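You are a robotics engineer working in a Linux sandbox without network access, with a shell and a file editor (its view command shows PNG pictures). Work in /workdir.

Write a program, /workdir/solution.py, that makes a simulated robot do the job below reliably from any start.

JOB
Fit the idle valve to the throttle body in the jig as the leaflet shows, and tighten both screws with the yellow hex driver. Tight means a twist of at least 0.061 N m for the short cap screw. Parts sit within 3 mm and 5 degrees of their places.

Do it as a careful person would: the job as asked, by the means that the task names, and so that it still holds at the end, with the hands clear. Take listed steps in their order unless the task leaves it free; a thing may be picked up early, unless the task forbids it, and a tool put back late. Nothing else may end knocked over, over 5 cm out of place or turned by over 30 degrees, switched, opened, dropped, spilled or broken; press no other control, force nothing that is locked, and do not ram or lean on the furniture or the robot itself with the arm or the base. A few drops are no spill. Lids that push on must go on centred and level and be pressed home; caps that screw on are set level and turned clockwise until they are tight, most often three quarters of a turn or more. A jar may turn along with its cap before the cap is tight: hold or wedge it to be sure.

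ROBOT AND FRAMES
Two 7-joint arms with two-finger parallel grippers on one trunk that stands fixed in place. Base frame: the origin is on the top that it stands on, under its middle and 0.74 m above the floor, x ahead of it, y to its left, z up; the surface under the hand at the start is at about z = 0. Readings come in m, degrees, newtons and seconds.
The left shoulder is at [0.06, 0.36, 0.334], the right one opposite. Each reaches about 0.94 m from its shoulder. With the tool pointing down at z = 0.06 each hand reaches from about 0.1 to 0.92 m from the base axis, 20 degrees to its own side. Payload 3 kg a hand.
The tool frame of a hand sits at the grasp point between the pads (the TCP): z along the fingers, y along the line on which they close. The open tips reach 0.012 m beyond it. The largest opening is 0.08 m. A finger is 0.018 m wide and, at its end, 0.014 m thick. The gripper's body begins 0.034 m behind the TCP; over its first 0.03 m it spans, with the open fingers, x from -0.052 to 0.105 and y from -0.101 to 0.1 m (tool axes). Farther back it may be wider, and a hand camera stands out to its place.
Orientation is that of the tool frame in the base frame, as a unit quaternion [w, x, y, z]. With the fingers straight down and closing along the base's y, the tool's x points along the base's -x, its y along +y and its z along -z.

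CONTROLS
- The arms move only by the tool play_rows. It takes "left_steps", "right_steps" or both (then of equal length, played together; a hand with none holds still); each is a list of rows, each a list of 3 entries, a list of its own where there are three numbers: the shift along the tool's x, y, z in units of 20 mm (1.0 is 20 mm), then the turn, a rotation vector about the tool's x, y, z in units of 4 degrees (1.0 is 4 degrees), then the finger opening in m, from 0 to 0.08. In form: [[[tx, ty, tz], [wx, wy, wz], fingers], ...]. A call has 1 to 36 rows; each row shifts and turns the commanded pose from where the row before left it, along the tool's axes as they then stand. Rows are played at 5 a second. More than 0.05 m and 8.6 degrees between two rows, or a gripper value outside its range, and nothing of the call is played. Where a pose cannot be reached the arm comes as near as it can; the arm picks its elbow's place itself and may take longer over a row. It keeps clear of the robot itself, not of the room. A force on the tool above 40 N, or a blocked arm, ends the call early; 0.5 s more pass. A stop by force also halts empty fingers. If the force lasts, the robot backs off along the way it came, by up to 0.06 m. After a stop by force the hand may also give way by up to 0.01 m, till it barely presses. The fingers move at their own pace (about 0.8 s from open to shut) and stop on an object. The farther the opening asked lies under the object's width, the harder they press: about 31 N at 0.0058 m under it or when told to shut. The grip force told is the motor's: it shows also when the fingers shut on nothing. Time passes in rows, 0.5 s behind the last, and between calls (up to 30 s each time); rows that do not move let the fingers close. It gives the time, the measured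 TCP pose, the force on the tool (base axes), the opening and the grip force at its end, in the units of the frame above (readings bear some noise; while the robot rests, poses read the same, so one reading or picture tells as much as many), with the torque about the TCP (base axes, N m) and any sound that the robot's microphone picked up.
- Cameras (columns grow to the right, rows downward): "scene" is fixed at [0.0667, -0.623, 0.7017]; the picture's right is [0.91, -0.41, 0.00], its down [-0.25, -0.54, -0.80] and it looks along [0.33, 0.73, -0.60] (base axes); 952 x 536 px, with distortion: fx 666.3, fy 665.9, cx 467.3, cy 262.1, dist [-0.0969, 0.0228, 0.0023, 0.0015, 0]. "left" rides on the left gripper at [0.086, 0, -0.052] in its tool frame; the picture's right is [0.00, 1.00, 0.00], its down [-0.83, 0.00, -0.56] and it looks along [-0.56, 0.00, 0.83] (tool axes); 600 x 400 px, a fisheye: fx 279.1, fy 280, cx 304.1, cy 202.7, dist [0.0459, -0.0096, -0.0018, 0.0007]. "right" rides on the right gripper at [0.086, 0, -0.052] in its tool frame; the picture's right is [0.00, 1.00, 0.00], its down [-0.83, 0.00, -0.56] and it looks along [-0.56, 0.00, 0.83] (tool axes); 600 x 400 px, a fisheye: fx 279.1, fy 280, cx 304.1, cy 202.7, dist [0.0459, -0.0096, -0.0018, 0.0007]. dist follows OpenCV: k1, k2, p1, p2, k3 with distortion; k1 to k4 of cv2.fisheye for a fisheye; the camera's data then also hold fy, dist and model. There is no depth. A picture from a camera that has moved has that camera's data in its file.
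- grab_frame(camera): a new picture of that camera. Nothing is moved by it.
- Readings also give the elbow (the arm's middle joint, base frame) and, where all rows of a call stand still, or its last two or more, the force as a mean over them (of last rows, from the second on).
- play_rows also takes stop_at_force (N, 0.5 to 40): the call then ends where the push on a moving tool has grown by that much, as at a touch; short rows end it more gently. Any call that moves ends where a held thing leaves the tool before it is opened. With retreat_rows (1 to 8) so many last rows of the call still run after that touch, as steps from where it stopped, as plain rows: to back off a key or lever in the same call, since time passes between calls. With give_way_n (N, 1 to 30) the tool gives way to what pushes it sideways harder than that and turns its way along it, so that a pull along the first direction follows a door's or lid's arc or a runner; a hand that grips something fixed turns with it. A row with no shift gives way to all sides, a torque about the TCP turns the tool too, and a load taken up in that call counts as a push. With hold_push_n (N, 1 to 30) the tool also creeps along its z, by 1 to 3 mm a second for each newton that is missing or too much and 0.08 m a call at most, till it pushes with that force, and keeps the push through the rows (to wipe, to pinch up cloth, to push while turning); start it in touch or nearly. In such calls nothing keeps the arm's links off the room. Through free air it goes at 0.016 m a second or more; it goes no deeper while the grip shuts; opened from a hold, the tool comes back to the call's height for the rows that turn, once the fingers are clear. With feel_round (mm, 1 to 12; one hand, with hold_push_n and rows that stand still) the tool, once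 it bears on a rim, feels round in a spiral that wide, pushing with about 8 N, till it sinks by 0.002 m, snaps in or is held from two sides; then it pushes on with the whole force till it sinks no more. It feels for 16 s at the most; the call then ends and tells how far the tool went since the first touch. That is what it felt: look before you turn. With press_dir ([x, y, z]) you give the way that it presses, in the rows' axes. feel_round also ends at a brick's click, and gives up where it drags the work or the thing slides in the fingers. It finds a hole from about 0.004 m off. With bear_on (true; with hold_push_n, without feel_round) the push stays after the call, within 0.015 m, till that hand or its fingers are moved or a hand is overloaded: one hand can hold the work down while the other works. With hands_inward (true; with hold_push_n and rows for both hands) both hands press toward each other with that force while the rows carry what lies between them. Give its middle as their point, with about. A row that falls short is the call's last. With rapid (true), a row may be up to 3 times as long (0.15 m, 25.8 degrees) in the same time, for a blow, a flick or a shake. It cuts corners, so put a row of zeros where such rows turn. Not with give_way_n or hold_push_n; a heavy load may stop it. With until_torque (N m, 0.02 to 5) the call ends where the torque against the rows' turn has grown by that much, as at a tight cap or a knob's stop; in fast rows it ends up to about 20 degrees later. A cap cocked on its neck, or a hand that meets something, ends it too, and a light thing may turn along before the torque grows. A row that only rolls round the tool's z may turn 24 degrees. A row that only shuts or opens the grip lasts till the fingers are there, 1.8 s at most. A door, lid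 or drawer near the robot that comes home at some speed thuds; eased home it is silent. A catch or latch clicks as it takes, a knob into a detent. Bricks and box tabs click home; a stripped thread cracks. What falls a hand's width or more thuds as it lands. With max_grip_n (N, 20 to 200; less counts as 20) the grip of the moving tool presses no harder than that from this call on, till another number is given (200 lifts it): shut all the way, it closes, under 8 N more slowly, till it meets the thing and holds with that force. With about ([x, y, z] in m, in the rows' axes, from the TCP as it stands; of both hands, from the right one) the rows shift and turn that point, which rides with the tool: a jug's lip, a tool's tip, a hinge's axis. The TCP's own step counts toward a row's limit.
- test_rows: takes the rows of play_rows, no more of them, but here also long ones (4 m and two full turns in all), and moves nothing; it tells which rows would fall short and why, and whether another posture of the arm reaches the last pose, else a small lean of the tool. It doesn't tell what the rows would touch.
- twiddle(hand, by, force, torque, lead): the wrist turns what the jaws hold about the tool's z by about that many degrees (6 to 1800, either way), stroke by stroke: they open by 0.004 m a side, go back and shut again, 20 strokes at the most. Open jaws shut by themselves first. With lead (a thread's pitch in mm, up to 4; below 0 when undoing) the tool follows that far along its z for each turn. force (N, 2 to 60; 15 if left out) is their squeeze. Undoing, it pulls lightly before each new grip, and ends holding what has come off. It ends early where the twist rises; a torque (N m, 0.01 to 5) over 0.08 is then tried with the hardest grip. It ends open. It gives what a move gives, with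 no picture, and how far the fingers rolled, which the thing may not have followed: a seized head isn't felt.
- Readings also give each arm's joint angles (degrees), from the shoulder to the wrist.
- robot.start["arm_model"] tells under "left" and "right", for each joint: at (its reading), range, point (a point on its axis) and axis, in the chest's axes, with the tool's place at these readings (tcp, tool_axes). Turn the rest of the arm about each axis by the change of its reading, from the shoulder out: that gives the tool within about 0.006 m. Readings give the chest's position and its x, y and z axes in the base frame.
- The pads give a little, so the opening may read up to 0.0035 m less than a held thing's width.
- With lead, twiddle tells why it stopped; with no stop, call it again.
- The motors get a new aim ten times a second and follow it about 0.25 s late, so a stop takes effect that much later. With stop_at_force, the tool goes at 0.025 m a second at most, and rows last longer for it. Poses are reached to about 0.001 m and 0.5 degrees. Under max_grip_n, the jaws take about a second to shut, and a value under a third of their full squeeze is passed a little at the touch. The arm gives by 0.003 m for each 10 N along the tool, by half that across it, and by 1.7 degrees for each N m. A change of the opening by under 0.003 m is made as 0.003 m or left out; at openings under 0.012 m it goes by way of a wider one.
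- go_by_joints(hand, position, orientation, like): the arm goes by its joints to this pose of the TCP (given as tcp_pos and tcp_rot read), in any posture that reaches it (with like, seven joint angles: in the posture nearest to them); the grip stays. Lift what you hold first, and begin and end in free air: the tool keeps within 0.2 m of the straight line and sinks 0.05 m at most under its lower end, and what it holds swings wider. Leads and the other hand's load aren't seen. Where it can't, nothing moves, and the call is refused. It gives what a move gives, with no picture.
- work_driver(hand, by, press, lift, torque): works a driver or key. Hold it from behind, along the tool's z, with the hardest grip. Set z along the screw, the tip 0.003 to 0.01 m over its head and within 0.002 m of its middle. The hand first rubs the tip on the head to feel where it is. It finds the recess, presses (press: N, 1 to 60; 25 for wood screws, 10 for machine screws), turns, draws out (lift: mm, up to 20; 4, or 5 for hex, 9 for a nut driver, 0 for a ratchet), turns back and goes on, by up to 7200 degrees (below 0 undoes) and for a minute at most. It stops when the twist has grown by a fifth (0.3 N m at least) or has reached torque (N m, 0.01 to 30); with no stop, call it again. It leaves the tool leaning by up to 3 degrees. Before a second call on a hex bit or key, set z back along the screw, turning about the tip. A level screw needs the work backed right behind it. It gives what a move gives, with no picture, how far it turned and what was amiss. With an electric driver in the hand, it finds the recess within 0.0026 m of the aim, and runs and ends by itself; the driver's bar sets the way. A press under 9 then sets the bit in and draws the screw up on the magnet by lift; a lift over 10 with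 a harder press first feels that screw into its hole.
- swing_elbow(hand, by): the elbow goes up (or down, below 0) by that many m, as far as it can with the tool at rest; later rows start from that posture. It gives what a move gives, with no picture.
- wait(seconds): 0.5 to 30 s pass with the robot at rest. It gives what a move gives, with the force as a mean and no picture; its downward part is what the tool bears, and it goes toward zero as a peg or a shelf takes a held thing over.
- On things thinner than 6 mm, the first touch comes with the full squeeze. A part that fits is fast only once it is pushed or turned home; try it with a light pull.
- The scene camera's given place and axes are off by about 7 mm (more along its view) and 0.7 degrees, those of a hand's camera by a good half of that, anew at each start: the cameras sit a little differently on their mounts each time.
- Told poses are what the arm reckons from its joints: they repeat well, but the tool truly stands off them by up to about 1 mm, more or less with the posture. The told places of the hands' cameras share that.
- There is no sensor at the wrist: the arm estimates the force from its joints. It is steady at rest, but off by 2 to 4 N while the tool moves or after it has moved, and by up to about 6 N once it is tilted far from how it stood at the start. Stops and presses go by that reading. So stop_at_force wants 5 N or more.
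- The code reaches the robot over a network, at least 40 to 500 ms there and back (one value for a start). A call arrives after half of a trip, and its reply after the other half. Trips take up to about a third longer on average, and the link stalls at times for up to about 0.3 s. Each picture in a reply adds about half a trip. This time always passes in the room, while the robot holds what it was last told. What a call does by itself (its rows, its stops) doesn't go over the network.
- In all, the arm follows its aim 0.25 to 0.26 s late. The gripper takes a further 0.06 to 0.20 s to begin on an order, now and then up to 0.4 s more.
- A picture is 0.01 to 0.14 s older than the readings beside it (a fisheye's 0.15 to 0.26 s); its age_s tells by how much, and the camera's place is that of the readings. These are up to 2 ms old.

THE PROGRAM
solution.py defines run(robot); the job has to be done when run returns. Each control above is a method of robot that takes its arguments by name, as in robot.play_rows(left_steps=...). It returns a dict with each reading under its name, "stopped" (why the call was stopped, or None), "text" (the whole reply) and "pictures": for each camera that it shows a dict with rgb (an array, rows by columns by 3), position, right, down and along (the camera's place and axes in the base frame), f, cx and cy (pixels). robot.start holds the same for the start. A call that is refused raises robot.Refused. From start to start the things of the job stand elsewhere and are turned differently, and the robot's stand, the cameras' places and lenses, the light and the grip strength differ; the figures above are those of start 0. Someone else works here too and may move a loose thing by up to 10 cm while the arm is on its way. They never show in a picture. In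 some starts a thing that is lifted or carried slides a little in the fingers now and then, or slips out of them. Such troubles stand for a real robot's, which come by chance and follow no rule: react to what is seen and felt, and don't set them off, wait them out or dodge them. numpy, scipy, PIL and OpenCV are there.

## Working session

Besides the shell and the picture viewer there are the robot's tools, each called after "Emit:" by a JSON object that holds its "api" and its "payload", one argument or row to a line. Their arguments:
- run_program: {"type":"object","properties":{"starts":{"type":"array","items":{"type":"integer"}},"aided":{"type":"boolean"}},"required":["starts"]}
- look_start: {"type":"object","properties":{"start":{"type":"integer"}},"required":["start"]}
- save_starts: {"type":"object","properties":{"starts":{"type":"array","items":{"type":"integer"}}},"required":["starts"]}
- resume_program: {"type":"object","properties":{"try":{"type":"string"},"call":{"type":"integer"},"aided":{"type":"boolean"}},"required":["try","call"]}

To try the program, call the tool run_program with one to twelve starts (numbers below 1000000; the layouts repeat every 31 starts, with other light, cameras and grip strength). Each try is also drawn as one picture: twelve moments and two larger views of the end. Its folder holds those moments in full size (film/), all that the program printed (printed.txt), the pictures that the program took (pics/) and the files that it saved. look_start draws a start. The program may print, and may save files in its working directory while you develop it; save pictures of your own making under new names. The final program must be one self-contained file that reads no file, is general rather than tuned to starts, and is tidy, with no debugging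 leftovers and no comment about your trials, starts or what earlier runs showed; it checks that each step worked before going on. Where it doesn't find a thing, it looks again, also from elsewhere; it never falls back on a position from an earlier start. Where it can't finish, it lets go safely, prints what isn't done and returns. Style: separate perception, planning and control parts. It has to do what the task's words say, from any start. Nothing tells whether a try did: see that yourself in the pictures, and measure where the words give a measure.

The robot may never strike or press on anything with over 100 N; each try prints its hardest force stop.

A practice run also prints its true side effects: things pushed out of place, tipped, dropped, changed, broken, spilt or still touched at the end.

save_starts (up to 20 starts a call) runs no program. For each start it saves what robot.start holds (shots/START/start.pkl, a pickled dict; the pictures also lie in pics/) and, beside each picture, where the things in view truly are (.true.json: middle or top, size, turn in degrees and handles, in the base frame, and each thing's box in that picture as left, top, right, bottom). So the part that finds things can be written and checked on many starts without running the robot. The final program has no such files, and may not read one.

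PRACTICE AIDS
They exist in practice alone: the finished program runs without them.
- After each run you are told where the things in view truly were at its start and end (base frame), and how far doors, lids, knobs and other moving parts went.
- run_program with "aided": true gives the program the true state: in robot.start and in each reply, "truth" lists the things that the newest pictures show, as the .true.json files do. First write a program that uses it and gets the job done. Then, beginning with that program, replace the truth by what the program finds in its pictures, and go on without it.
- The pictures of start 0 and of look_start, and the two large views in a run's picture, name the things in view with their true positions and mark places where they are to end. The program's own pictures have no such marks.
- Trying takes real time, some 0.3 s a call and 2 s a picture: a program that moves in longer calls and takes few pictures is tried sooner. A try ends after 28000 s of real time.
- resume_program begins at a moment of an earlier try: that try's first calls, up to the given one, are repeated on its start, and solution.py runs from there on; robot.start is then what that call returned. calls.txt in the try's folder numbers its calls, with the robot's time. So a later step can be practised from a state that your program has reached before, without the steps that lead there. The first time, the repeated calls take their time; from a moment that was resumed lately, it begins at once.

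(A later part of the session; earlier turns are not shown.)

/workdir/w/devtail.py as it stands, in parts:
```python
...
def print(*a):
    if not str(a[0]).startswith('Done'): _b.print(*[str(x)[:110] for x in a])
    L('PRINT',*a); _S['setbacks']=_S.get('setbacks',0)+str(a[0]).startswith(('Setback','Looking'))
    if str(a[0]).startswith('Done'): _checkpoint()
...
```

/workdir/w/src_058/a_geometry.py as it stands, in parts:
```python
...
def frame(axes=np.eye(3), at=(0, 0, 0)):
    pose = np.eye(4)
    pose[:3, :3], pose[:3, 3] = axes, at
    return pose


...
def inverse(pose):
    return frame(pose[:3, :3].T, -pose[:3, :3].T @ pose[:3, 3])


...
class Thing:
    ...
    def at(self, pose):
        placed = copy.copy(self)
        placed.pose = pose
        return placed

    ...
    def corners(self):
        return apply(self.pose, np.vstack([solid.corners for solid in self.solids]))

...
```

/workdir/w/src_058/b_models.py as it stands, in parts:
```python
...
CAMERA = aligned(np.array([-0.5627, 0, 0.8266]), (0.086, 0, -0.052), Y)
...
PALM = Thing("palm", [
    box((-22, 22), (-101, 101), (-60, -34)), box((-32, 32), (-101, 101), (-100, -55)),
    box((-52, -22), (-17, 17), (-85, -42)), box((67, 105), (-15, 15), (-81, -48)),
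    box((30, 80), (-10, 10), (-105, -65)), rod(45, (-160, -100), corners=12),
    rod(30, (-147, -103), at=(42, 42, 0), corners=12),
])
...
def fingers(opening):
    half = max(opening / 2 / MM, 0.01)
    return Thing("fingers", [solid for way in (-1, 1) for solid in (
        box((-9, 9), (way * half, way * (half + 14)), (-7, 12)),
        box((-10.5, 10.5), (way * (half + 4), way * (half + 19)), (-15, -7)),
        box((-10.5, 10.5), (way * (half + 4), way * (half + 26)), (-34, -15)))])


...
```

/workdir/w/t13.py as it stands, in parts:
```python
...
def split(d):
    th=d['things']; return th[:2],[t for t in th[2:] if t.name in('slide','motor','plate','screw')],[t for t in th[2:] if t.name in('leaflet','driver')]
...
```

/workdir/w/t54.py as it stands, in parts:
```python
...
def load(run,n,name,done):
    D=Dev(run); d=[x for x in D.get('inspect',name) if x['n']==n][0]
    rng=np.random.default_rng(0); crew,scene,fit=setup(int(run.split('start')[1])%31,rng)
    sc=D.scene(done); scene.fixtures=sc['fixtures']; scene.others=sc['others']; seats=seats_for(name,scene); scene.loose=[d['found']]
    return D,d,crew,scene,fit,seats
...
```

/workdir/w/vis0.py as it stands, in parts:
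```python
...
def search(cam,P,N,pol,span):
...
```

View /workdir/runs/058_start58/film.png

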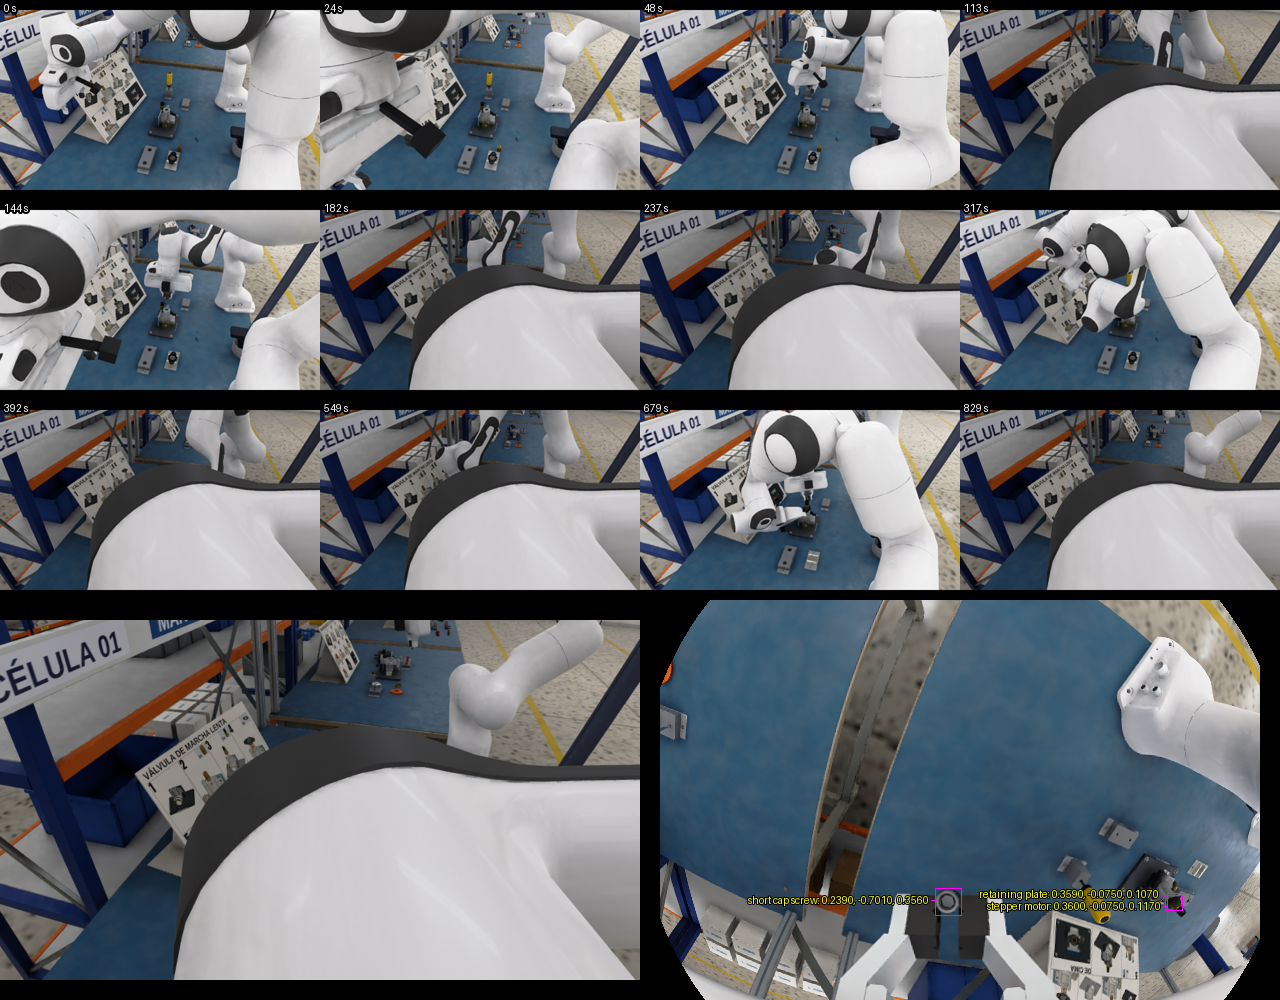

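```bash
cd /workdir/w && cat > t60.py <<'PY'
from mc import *
import json,cv2
j=json.load(open('/workdir/runs/058_start58/pics/425_right.json'))
cam=frame(np.column_stack([j['right'],j['down'],j['along']]),j['position']); tool=cam@inverse(CAMERA)
print('tool at knee',tool.round(3))
ims=[cv2.imread(f'/workdir/runs/058_start58/pics/{n}_right.png') for n in (417,419,425)]
cv2.imwrite('a.jpg',np.hstack(ims))
for k in range(0,10):
    t=tool.copy(); 
    print('lowest: palm %.1f fingers.05 %.1f fingers.02 %.1f'%tuple(1000*(b.at(t).corners[:,2].min()-t[2,3]) for b in (PALM,fingers(.05),fingers(.02)))); break
PY
python3 t60.py; grep -n "def world" -A16 tp.py | cut -c1-220
```

```text
tool at knee [[ 0.276 -0.94  -0.2    0.369]
 [-0.765 -0.341  0.547 -0.151]
 [-0.582  0.002 -0.813  0.06 ]
 [ 0.     0.     0.     1.   ]]
lowest: palm -22.2 fingers.05 -15.1 fingers.02 -15.0
8:def world(n,rng):
9-    st,T=layout(n); d=dict(truth=T); dr=tru(d,'driver'); pl=tru(d,'plate')
10-    B=shift([dr[0]['centre'][0]-.04,dr[0]['centre'][1]+.26,0]) if dr else shift([pl[0]['centre'][0]+.07,pl[0]['centre'][1]-.2,0])
11-    F=[JIG.at(B),HOLDERS.at(B)]; parts=[]
12-    for m in (SLIDE,MOTOR,PLATE,SCREW):
13-        for t in tru(d,m.name):
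14-            c=np.array(t['centre']); fl=floor_under(c[None],F)[0] if m is not PLATE else .014
15-            lean=min(RESTS[m.name],key=lambda l:abs(l-t['tilt']))
16-            parts.append(laid(m,np.r_[c[:2],fl],lean,t['yaw'] if lean==0 else rng.uniform(0,360)))
17-    return st,B,F,true_leaflet(d),parts,DRIVER.at(B@shift([.04,-.26,.004])@turn(Z,90))
18-if __name__=='__main__':
19-  for n in map(int,sys.argv[1:]):
20-    rng=np.random.default_rng(n); st,B,F,leaf,parts,drv=world(n,rng); P=Planner(st); fixed=[TABLE,MAST]+[c.pedestal for c in P.chains.values()]
21-    hands={}
22-    for side,way in (('left',1),('right',-1)):
23-        poses=np.array([aligned(-Z,(0.3,0.52*way,0.38),heading(a)) for a in (180,150,210)])
24-        hands[side]=Hand(side,P.choose(Hand(side,np.radians(st[side+'_joint angles']),.08),poses[:,None],np.zeros(3),fixed+[LOW_AIR]).posture,.08)
```

View /workdir/w/a.jpg

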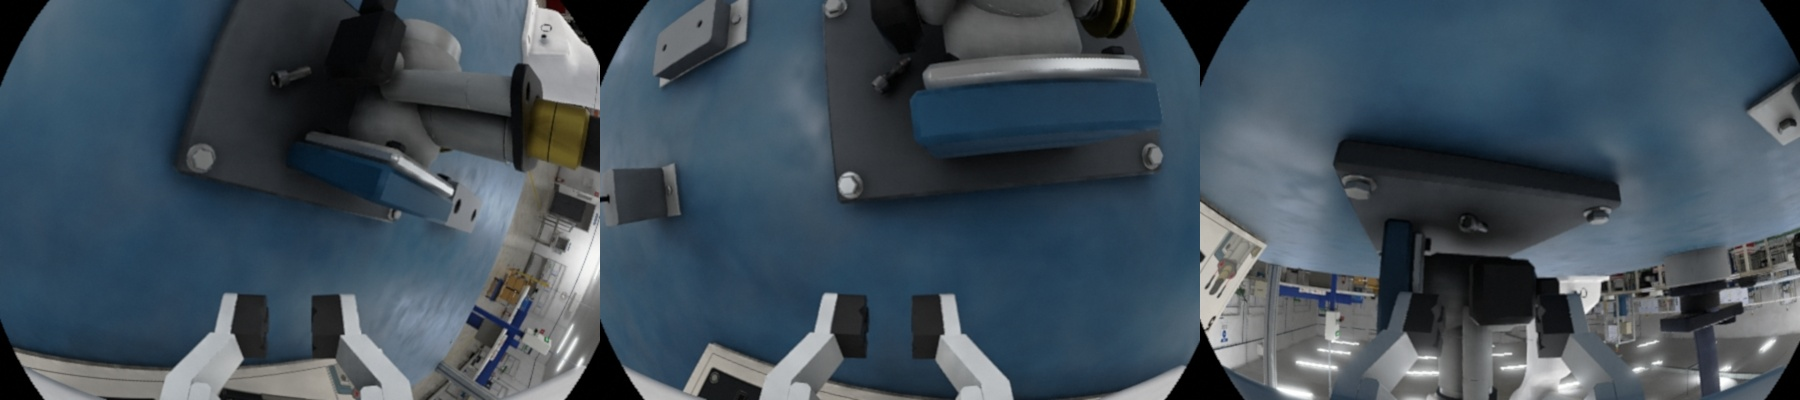

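```bash
cd /workdir/w && cat > trace.py <<'PY'
# trace.py RUN from to : calls with tool poses of pictures
import sys,glob,json,os,numpy as np
run=sys.argv[1]; a,b=map(int,sys.argv[2:4])
for f in sorted(glob.glob(f'/workdir/runs/{run}/pics/*.json'),key=lambda f:int(os.path.basename(f).split('_')[0])):
    n=int(os.path.basename(f).split('_')[0])
    if a<=n<=b and 'true' not in f:
        j=json.load(open(f)); print(os.path.basename(f)[:-5],np.round(j['position'],3),np.round(j['along'],2),j.get('t',''))
PY
cd ../runs/058_start77; head -c 600 pics/000_left.json; echo; awk '{printf "%s:%s:%s ",$1,int($2),substr($4,1,2)}' calls.txt | cut -c1-9000 | fold -w 220 | sed -n '20,42p'; ls pics | grep png | tr '\n' ' ' | cut -c1-2600
```

```text
{"position": [0.5506, -0.0071, 0.4178], "right": [-0.0008, 1.0, 0.0001], "down": [0.8262, 0.0005, 0.5634], "along": [0.5634, 0.0006, -0.8262], "f": 279.1, "cx": 304.1, "cy": 202.7, "fy": 280.0, "dist": [0.0459, -0.0096, -0.0018, 0.0007], "model": "fisheye", "age_s": 0.186}
gr 396:817:go 397:818:gr 398:821:go 399:821:gr 400:824:go 401:824:gr 402:826:go 403:829:go 404:830:go 405:830:gr 406:835:go 407:835:gr 408:857:pl 409:859:go 410:863:pl 411:863:gr 412:864:pl 413:866:pl 414:868:pl 415:870:
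pl 416:871:pl 417:873:pl 418:875:pl 419:876:go 420:878:go 421:880:go 422:882:go 423:884:go 424:887:go 425:889:go 426:891:go 427:891:gr 428:894:go 429:894:gr 430:898:go 431:899:gr 432:901:go 433:901:gr 434:904:go 435:905:
go 436:907:go 437:910:go 438:912:go 439:912:gr 440:914:go 441:914:gr 442:917:go 443:917:gr 444:919:go 445:921:go 446:923:go 447:925:go 448:927:go 449:927:gr 450:929:go 451:929:gr 452:932:go 453:932:gr 454:936:go 455:936:
gr 456:938:go 457:939:gr 458:942:go 459:942:gr 460:945:go 461:946:go 462:946:gr 463:959:go 464:961:go 465:963:go 466:963:gr 467:967:go 468:969:go 469:971:go 470:973:go 471:973:gr 472:1003:go 473:1005:go 474:1007:go 475:1
009:go 476:1011:go 477:1013:go 478:1014:go 479:1014:gr 480:1017:go 481:1017:gr 482:1021:go 483:1021:gr 484:1023:go 485:1023:gr 486:1027:go 487:1027:gr 488:1031:go 489:1032:gr 490:1056:pl 491:1058:go 492:1060:go 493:1062:
go 494:1065:pl 495:1065:gr 496:1066:pl 497:1067:pl 498:1068:pl 499:1070:go 500:1072:go 501:1074:go 502:1075:go 503:1077:go 504:1080:go 505:1081:go 506:1083:go 507:1083:gr 508:1086:go 509:1086:gr 510:1090:go 511:1090:gr 5
12:1093:go 513:1093:gr 514:1096:go 515:1098:go 516:1099:go 517:1100:gr 518:1104:go 519:1104:gr 520:1125:pl 521:1127:go 522:1129:go 523:1132:go 524:1133:go 525:1136:go 526:1138:go 527:1140:go 528:1142:go 529:1143:go 530:1
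147:pl 531:1147:gr 532:1148:pl 533:1150:pl 534:1153:pl 535:1155:pl 536:1156:pl 537:1157:pl 538:1160:pl 539:1161:pl 540:1162:pl 541:1163:pl 542:1165:pl 543:1167:pl 544:1169:pl 545:1170:go 546:1174:go 547:1177:go 548:1179:
go 549:1182:go 550:1184:go 551:1186:go 552:1187:go 553:1187:gr 554:1190:go 555:1190:gr 556:1193:go 557:1193:gr 558:1196:go 559:1197:go 560:1197:gr 561:1200:go 562:1202:go 563:1203:go 564:1205:go 565:1208:go 566:1208:gr 5
67:1210:go 568:1210:gr 569:1213:go 570:1213:gr 571:1215:go 572:1218:go 573:1220:go 574:1222:go 575:1224:go 576:1224:gr 577:1227:go 578:1227:gr 579:1230:go 580:1230:gr 581:1234:go 582:1234:gr 583:1236:go 584:1236:gr 585:1
240:go 586:1240:gr 587:1243:go 588:1244:go 589:1245:go 590:1246:gr 591:1259:go 592:1261:go 593:1264:go 594:1266:go 595:1268:go 596:1268:gr 597:1271:go 598:1272:go 599:1272:gr 600:1279:pl 601:1281:go 602:1285:pl 603:1285:
gr 604:1286:pl 605:1288:pl 606:1290:pl 607:1291:pl 608:1293:pl 609:1295:pl 610:1297:pl 611:1299:go 612:1302:go 613:1306:go 614:1308:go 615:1309:wa 616:1309:gr 617:1313:pl 618:1313:gr 619:1313:gr 620:1315:pl 621:1317:pl 6
22:1320:pl 623:1322:pl 624:1324:pl 625:1325:pl 626:1328:go 627:1330:go 628:1332:go 629:1336:go 630:1336:gr 631:1339:go 632:1339:gr 633:1342:go 634:1343:gr 635:1345:go 636:1345:gr 637:1348:go 638:1348:gr 639:1350:go 640:1
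350:gr 641:1353:go 642:1353:gr 643:1356:go 644:1356:gr 645:1366:go 646:1368:go 647:1370:go 648:1373:go 649:1375:go 650:1375:gr 651:1377:go 652:1377:gr 653:1380:go 654:1380:gr 655:1383:go 656:1384:go 657:1386:go 658:1389:
go 659:1390:go 660:1390:gr 661:1393:go 662:1393:gr 663:1395:go 664:1395:gr 665:1399:go 666:1399:gr 667:1402:go 668:1402:gr 669:1406:go 670:1406:gr 671:1408:go 672:1410:go 673:1411:go 674:1411:gr 675:1421:go 676:1422:go 6
77:1423:go 678:1423:gr 679:1428:go 680:1428:gr 681:1431:go 682:1431:gr 683:1436:go 684:1436:gr 685:1439:go 686:1439:gr 687:1441:go 688:1443:go 689:1445:go 690:1445:gr 691:1448:go 692:1449:go 693:1452:go 694:1454:go 695:1
455:go 696:1457:go 697:1457:gr 698:1460:go 699:1460:gr 700:1464:go 701:1464:gr 702:1467:go 703:1467:gr 704:1470:go 705:1470:gr 706:1473:go 707:1473:gr 708:1475:go 709:1477:go 710:1479:go 711:1482:go 712:1484:go 713:1484:
gr 714:1486:go 715:1486:gr 716:1489:go 717:1489:gr 718:1491:go 719:1492:go 720:1494:go 721:1496:go 722:1497:go 723:1497:gr 724:1499:go 725:1500:gr 726:1502:go 727:1502:gr 728:1506:go 729:1506:gr 730:1510:go 731:1510:gr 7
32:1513:go 733:1514:gr 734:1516:go 735:1518:go 736:1520:go 737:1520:gr 738:1530:go 739:1533:go 740:1534:go 741:1534:gr 742:1537:go 743:1537:gr 744:1542:go 745:1543:go 746:1543:gr 747:1547:go 748:1547:gr 749:1552:go 750:1
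553:go 751:1555:go 752:1555:gr 753:1558:go 754:1559:go 755:1559:gr 756:1566:go 757:1568:go 758:1570:go 759:1571:go 760:1574:go 761:1576:go 762:1578:go 763:1580:go 764:1580:gr 765:1582:go 766:1583:gr 767:1586:go 768:1586:
gr 769:1589:go 770:1589:gr 771:1591:go 772:1591:gr 773:1594:go 774:1594:gr 775:1597:go 776:1598:go 777:1600:go 778:1602:go 779:1603:go 780:1604:gr 781:1606:go 782:1606:gr 783:1608:go 784:1609:gr 785:1610:go 786:1612:go 7
87:1614:go 788:1616:go 789:1618:go 790:1618:gr 791:1620:go 792:1621:gr 793:1623:go 794:1623:gr 795:1627:go 796:1627:gr 797:1630:go 798:1630:gr 799:1633:go 800:1633:gr 801:1636:go 802:1637:go 803:1639:
000_left.png 000_right.png 000_scene.png 011_left.png 013_left.png 016_left.png 023_right.png 026_right.png 028_right.png 037_left.png 040_left.png 042_left.png 045_left.png 054_right.png 056_right.png 059_right.png 061_right.png 064_right.png 066_right.png 078_left.png 093_right.png 096_left.png 097_right.png 1005_left.png 1007_left.png 1012_right.png 1014_right.png 1016_right.png 1018_right.png 1025_left.png 1028_left.png 1035_right.png 1038_right.png 1041_right.png 1045_right.png 1049_right.png 1052_right.png 1059_right.png 1061_right.png 1063_right.png 1065_right.png 1067_right.png 1069_right.png 1076_left.png 1078_left.png 1080_left.png 1086_right.png 1088_right.png 108_left.png 1090_right.png 1092_right.png 1094_right.png 1096_right.png 109_right.png 1100_right.png 1104_right.png 1106_right.png 1109_right.png 1114_right.png 1121_left.png 1123_left.png 1128_right.png 1130_right.png 1132_right.png 1134_right.png 1141_left.png 1143_left.png 1148_left.png 1152_left.png 1156_left.png 1159_left.png 1162_left.png 1169_right.png 1175_right.png 1177_right.png 1179_right.png 1181_right.png 1183_right.png 1185_right.png 1191_left.png 1193_left.png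 1195_left.png 1201_right.png 1203_right.png 1205_right.png 1207_right.png 1210_right.png 1212_right.png 1216_right.png 1220_right.png 1222_right.png 1225_right.png 1230_right.png 1237_left.png 1239_left.png 1244_right.png 1246_right.png 1248_right.png 1250_right.png 1257_left.png 1259_left.png 1263_left.png 1265_left.png 1274_right.png 1277_right.png 1280_right.png 1282_right.png 1289_right.png 1291_right.png 1293_right.png 1295_right.png 1297_right.png 1299_right.png 1305_left.png 1307_left.png 1309_left.png 1315_right.png 1317_right.png 1319_right.png 1321_right.png 1323_right.png 1325_right.png 1329_right.png 132_right.png 1333_right.png 1335_right.png 1338_right.png 1343_right.png 1351_left.png 1353_left.png 1358_right.png 135_right.png 1360_right.png 1362_right.png 1364_right.png 1371_left.png 1373_left.png 1376_left.png 1378_left.png 1382_left.png 1384_left.png 1386_left.png 1388_left.png 138_right.png 141_right.png 153_left.png 167_right.png 169_left.png 170_right.png 184_right.png 186_right.png 188_right.png 190_right.png 201_left.png 217_left.png 219_left.png 221_left.png 228_right.png 230_right.png 232_right.png 234_right.png 236_right.png 238_right.png 243_right.png 248_right.png 250_right.png 255_right.png 274_right.png 276_right.png 281_right.png 295_left.png 297_left.png 300_left.png 306_right.png 308_right.png 310_right.png 312_right.png 314_right.png 316_right.png 319_right.png 322_right.png 326_righ
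```

View /workdir/runs/058_start77/film.png

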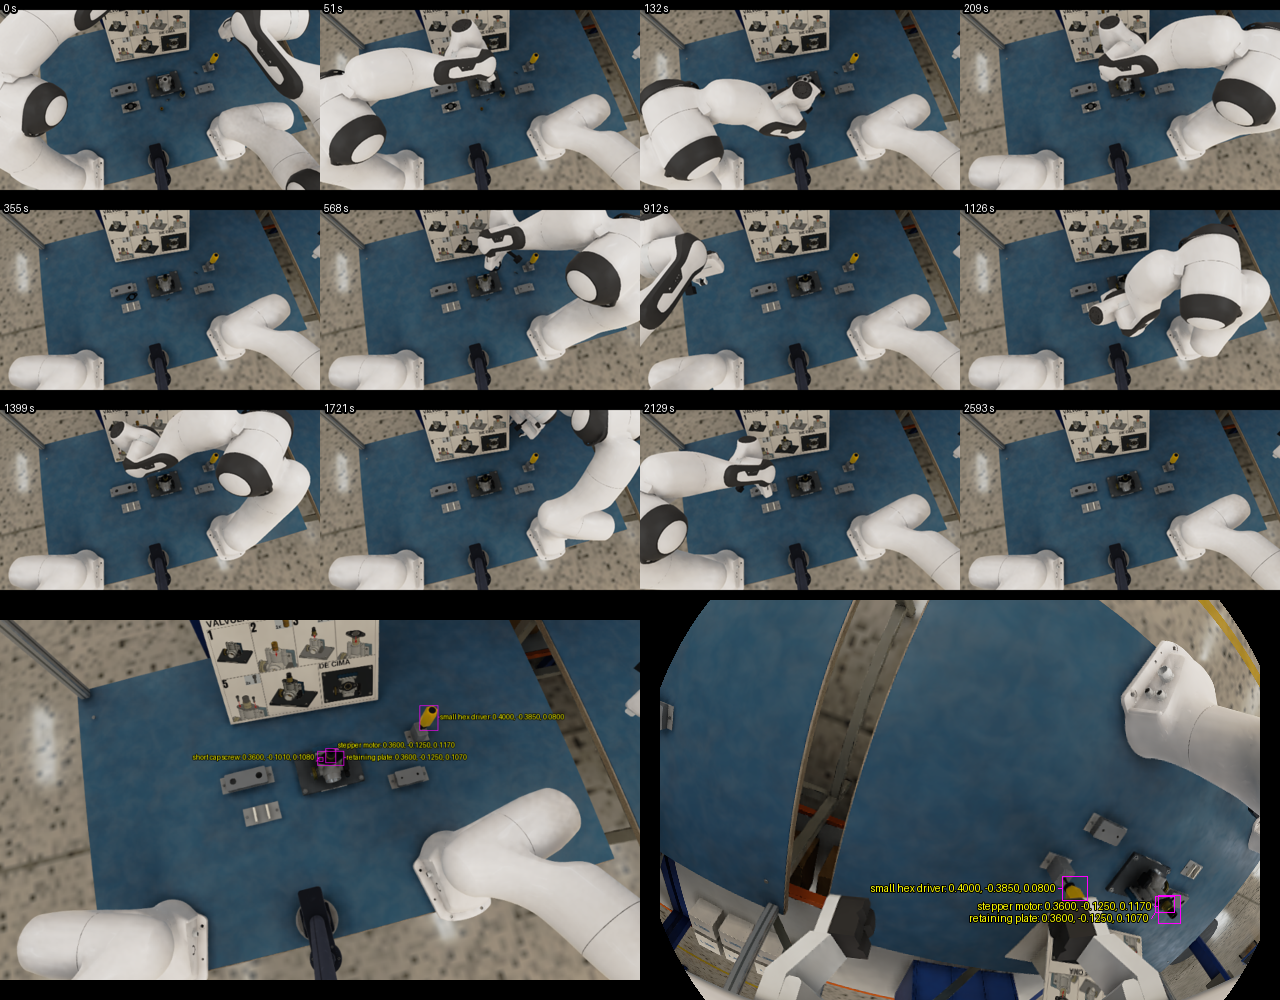

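```bash
cd /workdir && cat w/devtail.py | cut -c1-260 | head -70; grep -l "left the tool" runs/*/log.txt | wc -l; grep -h "left the tool" runs/*/log.txt | grep STOP | awk '{print $5}' | sort | uniq -c
```

```text
# ---- development logging (not part of the final program) ----
import time as _time, pickle as _pickle, builtins as _b, traceback as _tb
_LOG=open('log.txt','w'); _S=dict(n=0,pic=0,link=None,job=None,views=[])
def L(*a):
    t=_S['link'].readings['t'] if _S['link'] else 0
    _LOG.write('[c%d t%.0f r%.0f] '%(_S['n'],t,_time.time()-_T0)+' '.join(str(x) for x in a)+'\n'); _LOG.flush()
_T0=_time.time()
def print(*a):
    if not str(a[0]).startswith('Done'): _b.print(*[str(x)[:110] for x in a])
    L('PRINT',*a); _S['setbacks']=_S.get('setbacks',0)+str(a[0]).startswith(('Setback','Looking'))
    if str(a[0]).startswith('Done'): _checkpoint()
def _checkpoint():
    j=_S['job']; _S['done']=_S.get('done',0)+1
    _S.setdefault('checkpoints',[]).append(dict(n=_S['n'],done=_S['done'],mounts={k:v.tolist() for k,v in j.scout.mounts.items()},scene={k:[(t.name,t.pose.tolist()) for t in getattr(j.scene,k)] for k in ('fixtures','others','loose','fitted')}))
np.set_printoptions(precision=2,suppress=True,linewidth=220)
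def _p6(T): return np.r_[T[:3,3]*1000,np.degrees(Rotation.from_matrix(T[:3,:3]).as_rotvec())].round(2)
def _rel(T):
    f=_S['job'].scene.fixtures; T=inverse(f[0].pose)@T if f else T
    return '%s ax%s x%.0f'%((T[:3,3]*1000).round(2),np.degrees(T[:3,2]).round(1),np.degrees(np.arctan2(T[1,0],T[0,0])))
def _wrap(owner,name,after):
    old=owner[name] if isinstance(owner,dict) else getattr(owner,name)
    def new(*a,**k):
        t0=_time.time(); r=old(*a,**k)
        try: after(r,_time.time()-t0,*a,**k)
        except Exception: L('LOGERR',_tb.format_exc()[-400:])
        return r
    if isinstance(owner,dict): owner[name]=new
    else: setattr(owner,name,new)
def _call(r,dt,self,control,**k):
    _S['n']+=1; _S['link']=self
    if r and 'asked' not in r: L('STOP',control,r[:300])
    _S['late']=_time.time()-_T0>_S.get('cap',3200) or _S.get('setbacks',0)>_S.get('most',18)
_wrap(Link,'call',_call)
_oldcall=Link.call
def _capped(self,*a,**k):
    if _S.get('late'): raise SystemError('dev cap')
    return _oldcall(self,*a,**k)
Link.call=_capped
def _sinit(self,*a): Exception.__init__(self,*a); L('  raised',str(a[0])[:200])
Setback.__init__=_sinit
_oldhop=Arm.hop
def _hop(self,pose,posture):
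    try: _oldhop(self,pose,posture)
    except Refusal: L('REFUSED',self.side,np.degrees(self.hand.posture).round(1).tolist(),np.degrees(posture).round(1).tolist(),'other',np.degrees(_S['job'].crew.other(self.side).hand.posture).round().tolist(),(self.pose[:3,3]*1000).round(),(pose[:3,3]*1000).r
Arm.hop=_hop
def _pic(r,dt,self,camera): _S['n']+=1; _S['pic']+=1; _S['last']=r
_wrap(Link,'picture',_pic)
def _snap(v,dt,self,arm):
    v.n=_S['n']; p=dict(_S['last']); p.pop('rgb')
    _S['views'].append(dict(p,n=v.n,side=arm.side,tool=arm.pose,gap=arm.gap,mount=self.mounts[arm.side],gains=self.gains[arm.side],other=self.crew.other(arm.side).hand.posture,ogap=self.crew.other(arm.side).gap))
_wrap(Scout,'snap',_snap)
def _tile(v,things,ctr,rad,size=300):
    u=v.project(ctr); r=rad/np.linalg.norm(v.eye-ctr)*279; k=size/2/r
    im=cv2.warpAffine(v.image,np.array([[-1/k,0,u[0]+r],[0,-1/k,u[1]+r]]),(size,size),flags=cv2.INTER_CUBIC|cv2.WARP_INVERSE_MAP)
    im=np.ascontiguousarray(np.clip(255*(im.clip(0)/215.)**.75,0,255).astype(np.uint8))
    for j,t in enumerate(things):
        for q in (u+r-v.outline(t,[o for o in things if o is not t])[1])*k:
            if np.abs(q).max()<5000: cv2.circle(im,(int(round(q[0])),int(round(q[1]))),1,(255,0,0) if j==0 else (0,255,0),-1)
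    cv2.putText(im,'%d%s'%(getattr(v,'n',0),v.side[0]),(3,14),0,.5,(255,255,0)); return im
def _save(tag,views,things,ctr,rad):
    cv2.imwrite('d%04d_%s.jpg'%(_S['n'],tag),np.hstack([_tile(v,things,ctr,rad) for v in views[:3]])[:,:,::-1],[1,88])
def _dump(tag,**k):
    def enc(x):
        if isinstance(x,View): return ('view',x.n,x.pose)
        if isinstance(x,Thing): return ('thing',x.name,x.pose)
        if isinstance(x,(list,tuple)): return [enc(y) for y in x]
        return x
    _S.setdefault('dumps',[]).append(dict({a:enc(b) for a,b in k.items()},tag=tag,n=_S['n']))
18
     10 go_by_joints
     30 play_rows
```

```bash
cd /workdir && python3 - <<'PY'
import glob,re,numpy as np
def vec(l):
    m=re.search(r'\[\s*(-?[\d.]+)\s+(-?[\d.]+)\s+(-?[\d.]+)\s*\]',l); return np.array(list(map(float,m.groups()))) if m else None
for f in sorted(glob.glob('runs/*/log.txt')):
    L=open(f).read().split('\n')
    for i,l in enumerate(L):
        if 'STOP' in l and 'left the tool' in l:
            prev=[x for x in L[:i] if ' held [' in x]; name=[re.search(r'with the (\w+)',x) for x in L[i:i+12]]; name=[m.group(1) for m in name if m][:1] or ['?']
            ins=[x for x in L[:i] if 'inspect '+name[0] in x and 'None' not in x]
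            nxt=[x for x in L[i:] if 'inspect '+name[0] in x and vec(x) is not None][:1]
            a=vec(prev[-1]) if prev else None; b=vec(nxt[0]) if nxt else None
            print(f.split('/')[1],l.split()[0],l.split()[4][:4],name[0],'last held',None if a is None else a.round(),'found',None if b is None else b.round(),'d',None if a is None or b is None else round(np.linalg.norm((a-b)[:2])))
PY
```

```text
030_start36 [c55 play slide last held [17. 63. 33.] found [16. 63. 12.] d 1
030_start36 [c94 play slide last held [17. 63. 33.] found [-37. 113.   8.] d 73
030_start39 [c61 play slide last held [ 76. 128.  20.] found [-34. 148.   8.] d 112
030_start39 [c346 go_b screw last held [ -43. -157.  112.] found [-191.   14.    2.] d 226
030_start48 [c67 play slide last held [-77. 270.  21.] found [-24. 312.   8.] d 67
033_start36 [c55 play slide last held [17. 63. 33.] found [29. 53. 19.] d 16
033_start48 [c75 go_b slide last held None found [157. 211.   8.] d None
033_start48 [c125 play slide last held [157. 210. 118.] found [182. 447.   8.] d 239
033_start48 [c208 play motor last held [-197.  -65.   21.] found [-224.  -59.   19.] d 27
035_start39 [c187 play plate last held [-70. 200.  29.] found [-77. 230.  10.] d 31
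035_start39 [c307 play screw last held [ -39. -155.   17.] found [ 33. 152.   5.] d 316
035_start39 [c378 play screw last held [  -7. -165.   42.] found [ 33. 152.   5.] d 320
035_start39 [c471 go_b screw last held [  98. -192.  112.] found [ 27. 152.   6.] d 352
035_start48 [c319 play screw last held [171. 447.  18.] found [192. 459.   3.] d 24
036_start33 [c63 play slide last held [-115.  168.   40.] found [ -1. 119.   8.] d 123
036_start33 [c143 play slide last held [129. 461.  23.] found [162. 428.  23.] d 47
036_start33 [c335 play slide last held [154. 456.  64.] found [197. 498.   8.] d 60
036_start42 [c110 play motor last held [ -45. -113.   32.] found [ -37. -136.   19.] d 24
036_start42 [c191 play motor last held [176. 243.  19.] found [179. 246.  19.] d 4
036_start42 [c286 play plate last held [ 0.  0. 87.] found [-70. 207.  14.] d 218
036_start42 [c429 play screw last held [-195. -179.   33.] found [-121. -152.    2.] d 78
043_start34 [c306 play screw last held [193. 242.  43.] found [211. 247.   3.] d 20
043_start34 [c357 go_b screw last held [212. 248. 112.] found [116.  -5.   2.] d 270
043_start55 [c215 play screw last held [-173.  -29.  112.] found [40. 38. 14.] d 224
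044_start55 [c204 play screw last held [-194.  -25.   42.] found [40. 39. 14.] d 242
044_start55 [c270 play screw last held [ 188. -273.   17.] found [-238.  -81.    2.] d 468
045_start46 [c277 play screw last held [-112.   76.   17.] found None d None
045_start61 [c111 play motor last held [-0.  0. 92.] found [ 107. -139.   18.] d 176
045_start61 [c162 play motor last held [ 109. -138.   58.] found [ -37. -236.   18.] d 176
045_start61 [c257 play plate last held [-70. 200. 124.] found [-211.   69.   -0.] d 193
045_start61 [c345 go_b plate last held [ 19. 439. 111.] found [ 77. 146.  -0.] d 299
045_start61 [c403 play plate last held [ 85. 142.  38.] found [ 67. 119.  -0.] d 29
045_start61 [c631 play plate last held [ 220. -370.  104.] found [ 200. -371.   -0.] d 21
045_start61 [c705 go_b plate last held [ 198. -369.  110.] found None d None
047_start38 [c295 go_b screw last held [-167.  -64.  111.] found [100. 233.   2.] d 400
047_start41 [c982 go_b ? last held [ -0.  24. 143.] found None d None
047_start43 [c64 go_b slide last held [-168.   88.  110.] found [-104.  102.    8.] d 66
047_start43 [c330 play screw last held [ -25. -330.   40.] found [ -11. -331.    3.] d 14
054_start43 [c395 play screw last held [ -38. -312.   43.] found [ -17. -128.    3.] d 185
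054_start43 [c643 go_b driver last held [  39. -259.  114.] found [174. -60.  14.] d 241
```

```bash
cd /workdir/runs/058_start53 && awk '{printf "%s:%s:%s ",$1,int($2),substr($4,1,2)}' calls.txt | fold -w 220 | sed -n '10,19p'; cd ../../w; python3 trace.py 058_start53 240 330
```

```text
416:gr 196:418:pl 197:418:gr 198:418:gr 199:421:pl 200:422:pl 201:430:pl 202:434:pl 203:435:pl 204:437:pl 205:438:pl 206:441:go 207:443:go 208:445:go 209:447:go 210:447:gr 211:449:go 212:450:gr 213:455:go 214:456:go 215:
457:gr 216:459:go 217:462:go 218:463:go 219:464:gr 220:483:pl 221:484:go 222:486:go 223:488:go 224:490:go 225:491:go 226:494:go 227:496:go 228:497:go 229:502:pl 230:502:gr 231:504:pl 232:506:pl 233:508:pl 234:509:pl 235:
511:pl 236:513:pl 237:515:pl 238:516:go 239:519:go 240:521:go 241:523:go 242:525:go 243:527:go 244:529:go 245:530:gr 246:532:go 247:532:gr 248:538:go 249:540:go 250:540:gr 251:543:go 252:545:go 253:547:go 254:547:gr 255:
554:pl 256:555:go 257:557:go 258:559:go 259:560:go 260:562:go 261:564:go 262:567:go 263:569:go 264:570:go 265:574:pl 266:574:gr 267:575:pl 268:577:pl 269:580:pl 270:581:pl 271:583:pl 272:585:pl 273:587:pl 274:589:go 275:
592:go 276:594:go 277:596:go 278:600:go 279:602:go 280:604:wa 281:604:gr 282:607:pl 283:607:gr 284:608:gr 285:610:pl 286:612:pl 287:615:pl 288:616:pl 289:618:pl 290:620:pl 291:622:go 292:624:go 293:626:go 294:630:go 295:
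630:gr 296:633:go 297:633:gr 298:637:go 299:637:gr 300:639:go 301:639:gr 302:642:go 303:643:gr 304:646:go 305:646:gr 306:667:pl 307:669:go 308:671:go 309:673:go 310:674:go 311:676:go 312:678:go 313:683:pl 314:683:gr 315:
685:pl 316:687:pl 317:689:pl 318:690:pl 319:692:pl 320:694:pl 321:696:pl 322:697:go 323:701:pl 324:705:pl 325:707:pl 326:709:pl 327:711:pl 328:714:go 329:714:gr 330:717:go 331:717:gr 332:721:go 333:721:gr 334:724:go 335:
724:gr 336:727:go 337:727:gr 338:731:go 339:731:gr 340:735:pl 341:737:go 342:739:go 343:741:go 344:743:go 345:745:go 346:746:go 347:749:go 348:750:go 349:754:pl 350:755:gr 351:756:pl 352:758:pl 353:760:pl 354:762:pl 355:
763:pl 356:765:pl 357:767:pl 358:769:go 359:771:go 360:772:go 361:775:go 362:777:go 363:779:go 364:780:wa 365:780:gr 366:784:pl 367:784:gr 368:784:gr 369:787:pl 370:788:pl 371:791:pl 372:793:pl 373:794:pl 374:796:pl 375:
798:go 376:800:go 377:802:go 378:806:go 379:806:gr 380:808:go 381:809:gr 382:813:go 383:814:go 384:814:gr 385:817:go 386:817:gr 387:820:go 388:820:gr 389:822:go 390:823:gr 391:826:go 392:826:gr 393:829:go 394:831:go 395:
245_right [ 0.453 -0.108  0.254] [-0.69  0.39 -0.61] 
247_right [0.41  0.012 0.254] [-0.51 -0.55 -0.66] 
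251_right [ 0.282 -0.247  0.118] [ 0.04  0.65 -0.76] 
255_right [ 0.344 -0.141  0.118] [-0.82  0.04 -0.57] 
267_left [ 0.257 -0.13   0.14 ] [ 0.04 -0.13 -0.99] 
283_right [ 0.453 -0.108  0.254] [-0.69  0.38 -0.61] 
285_right [0.411 0.012 0.254] [-0.51 -0.56 -0.66] 
289_right [ 0.282 -0.247  0.118] [ 0.04  0.65 -0.76] 
293_right [ 0.345 -0.141  0.118] [-0.82  0.04 -0.56] 
306_left [ 0.253 -0.094  0.106] [ 0.11 -0.56 -0.82] 
322_right [ 0.458 -0.131  0.178] [-0.85  0.17 -0.5 ] 
324_left [0.393 0.01  0.063] [-0.44 -0.76  0.47] 
325_right [ 0.458 -0.131  0.178] [-0.85  0.17 -0.5 ] 
```

```bash
cd /workdir/w && python3 - <<'PY'
from mc import *
import json,cv2
ims=[]
for n in ('251_right','255_right','267_left','289_right','293_right','306_left'):
    j=json.load(open(f'/workdir/runs/058_start53/pics/{n}.json')); cam=frame(np.column_stack([j['right'],j['down'],j['along']]),j['position']); t=cam@inverse(CAMERA)
    if 'left' in n: print(n,t[:3].round(3))
    ims.append(cv2.imread(f'/workdir/runs/058_start53/pics/{n}.png'))
cv2.imwrite('a.jpg',np.vstack([np.hstack(ims[:3]),np.hstack(ims[3:])]))
PY
```

```text
267_left [[-0.3    0.942 -0.152  0.275]
 [ 0.846  0.337  0.414 -0.181]
 [ 0.441 -0.005 -0.898  0.055]]
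306_left [[-0.185  0.983  0.004  0.269]
 [ 0.983  0.185 -0.01  -0.179]
 [-0.01   0.002 -1.     0.055]]
```

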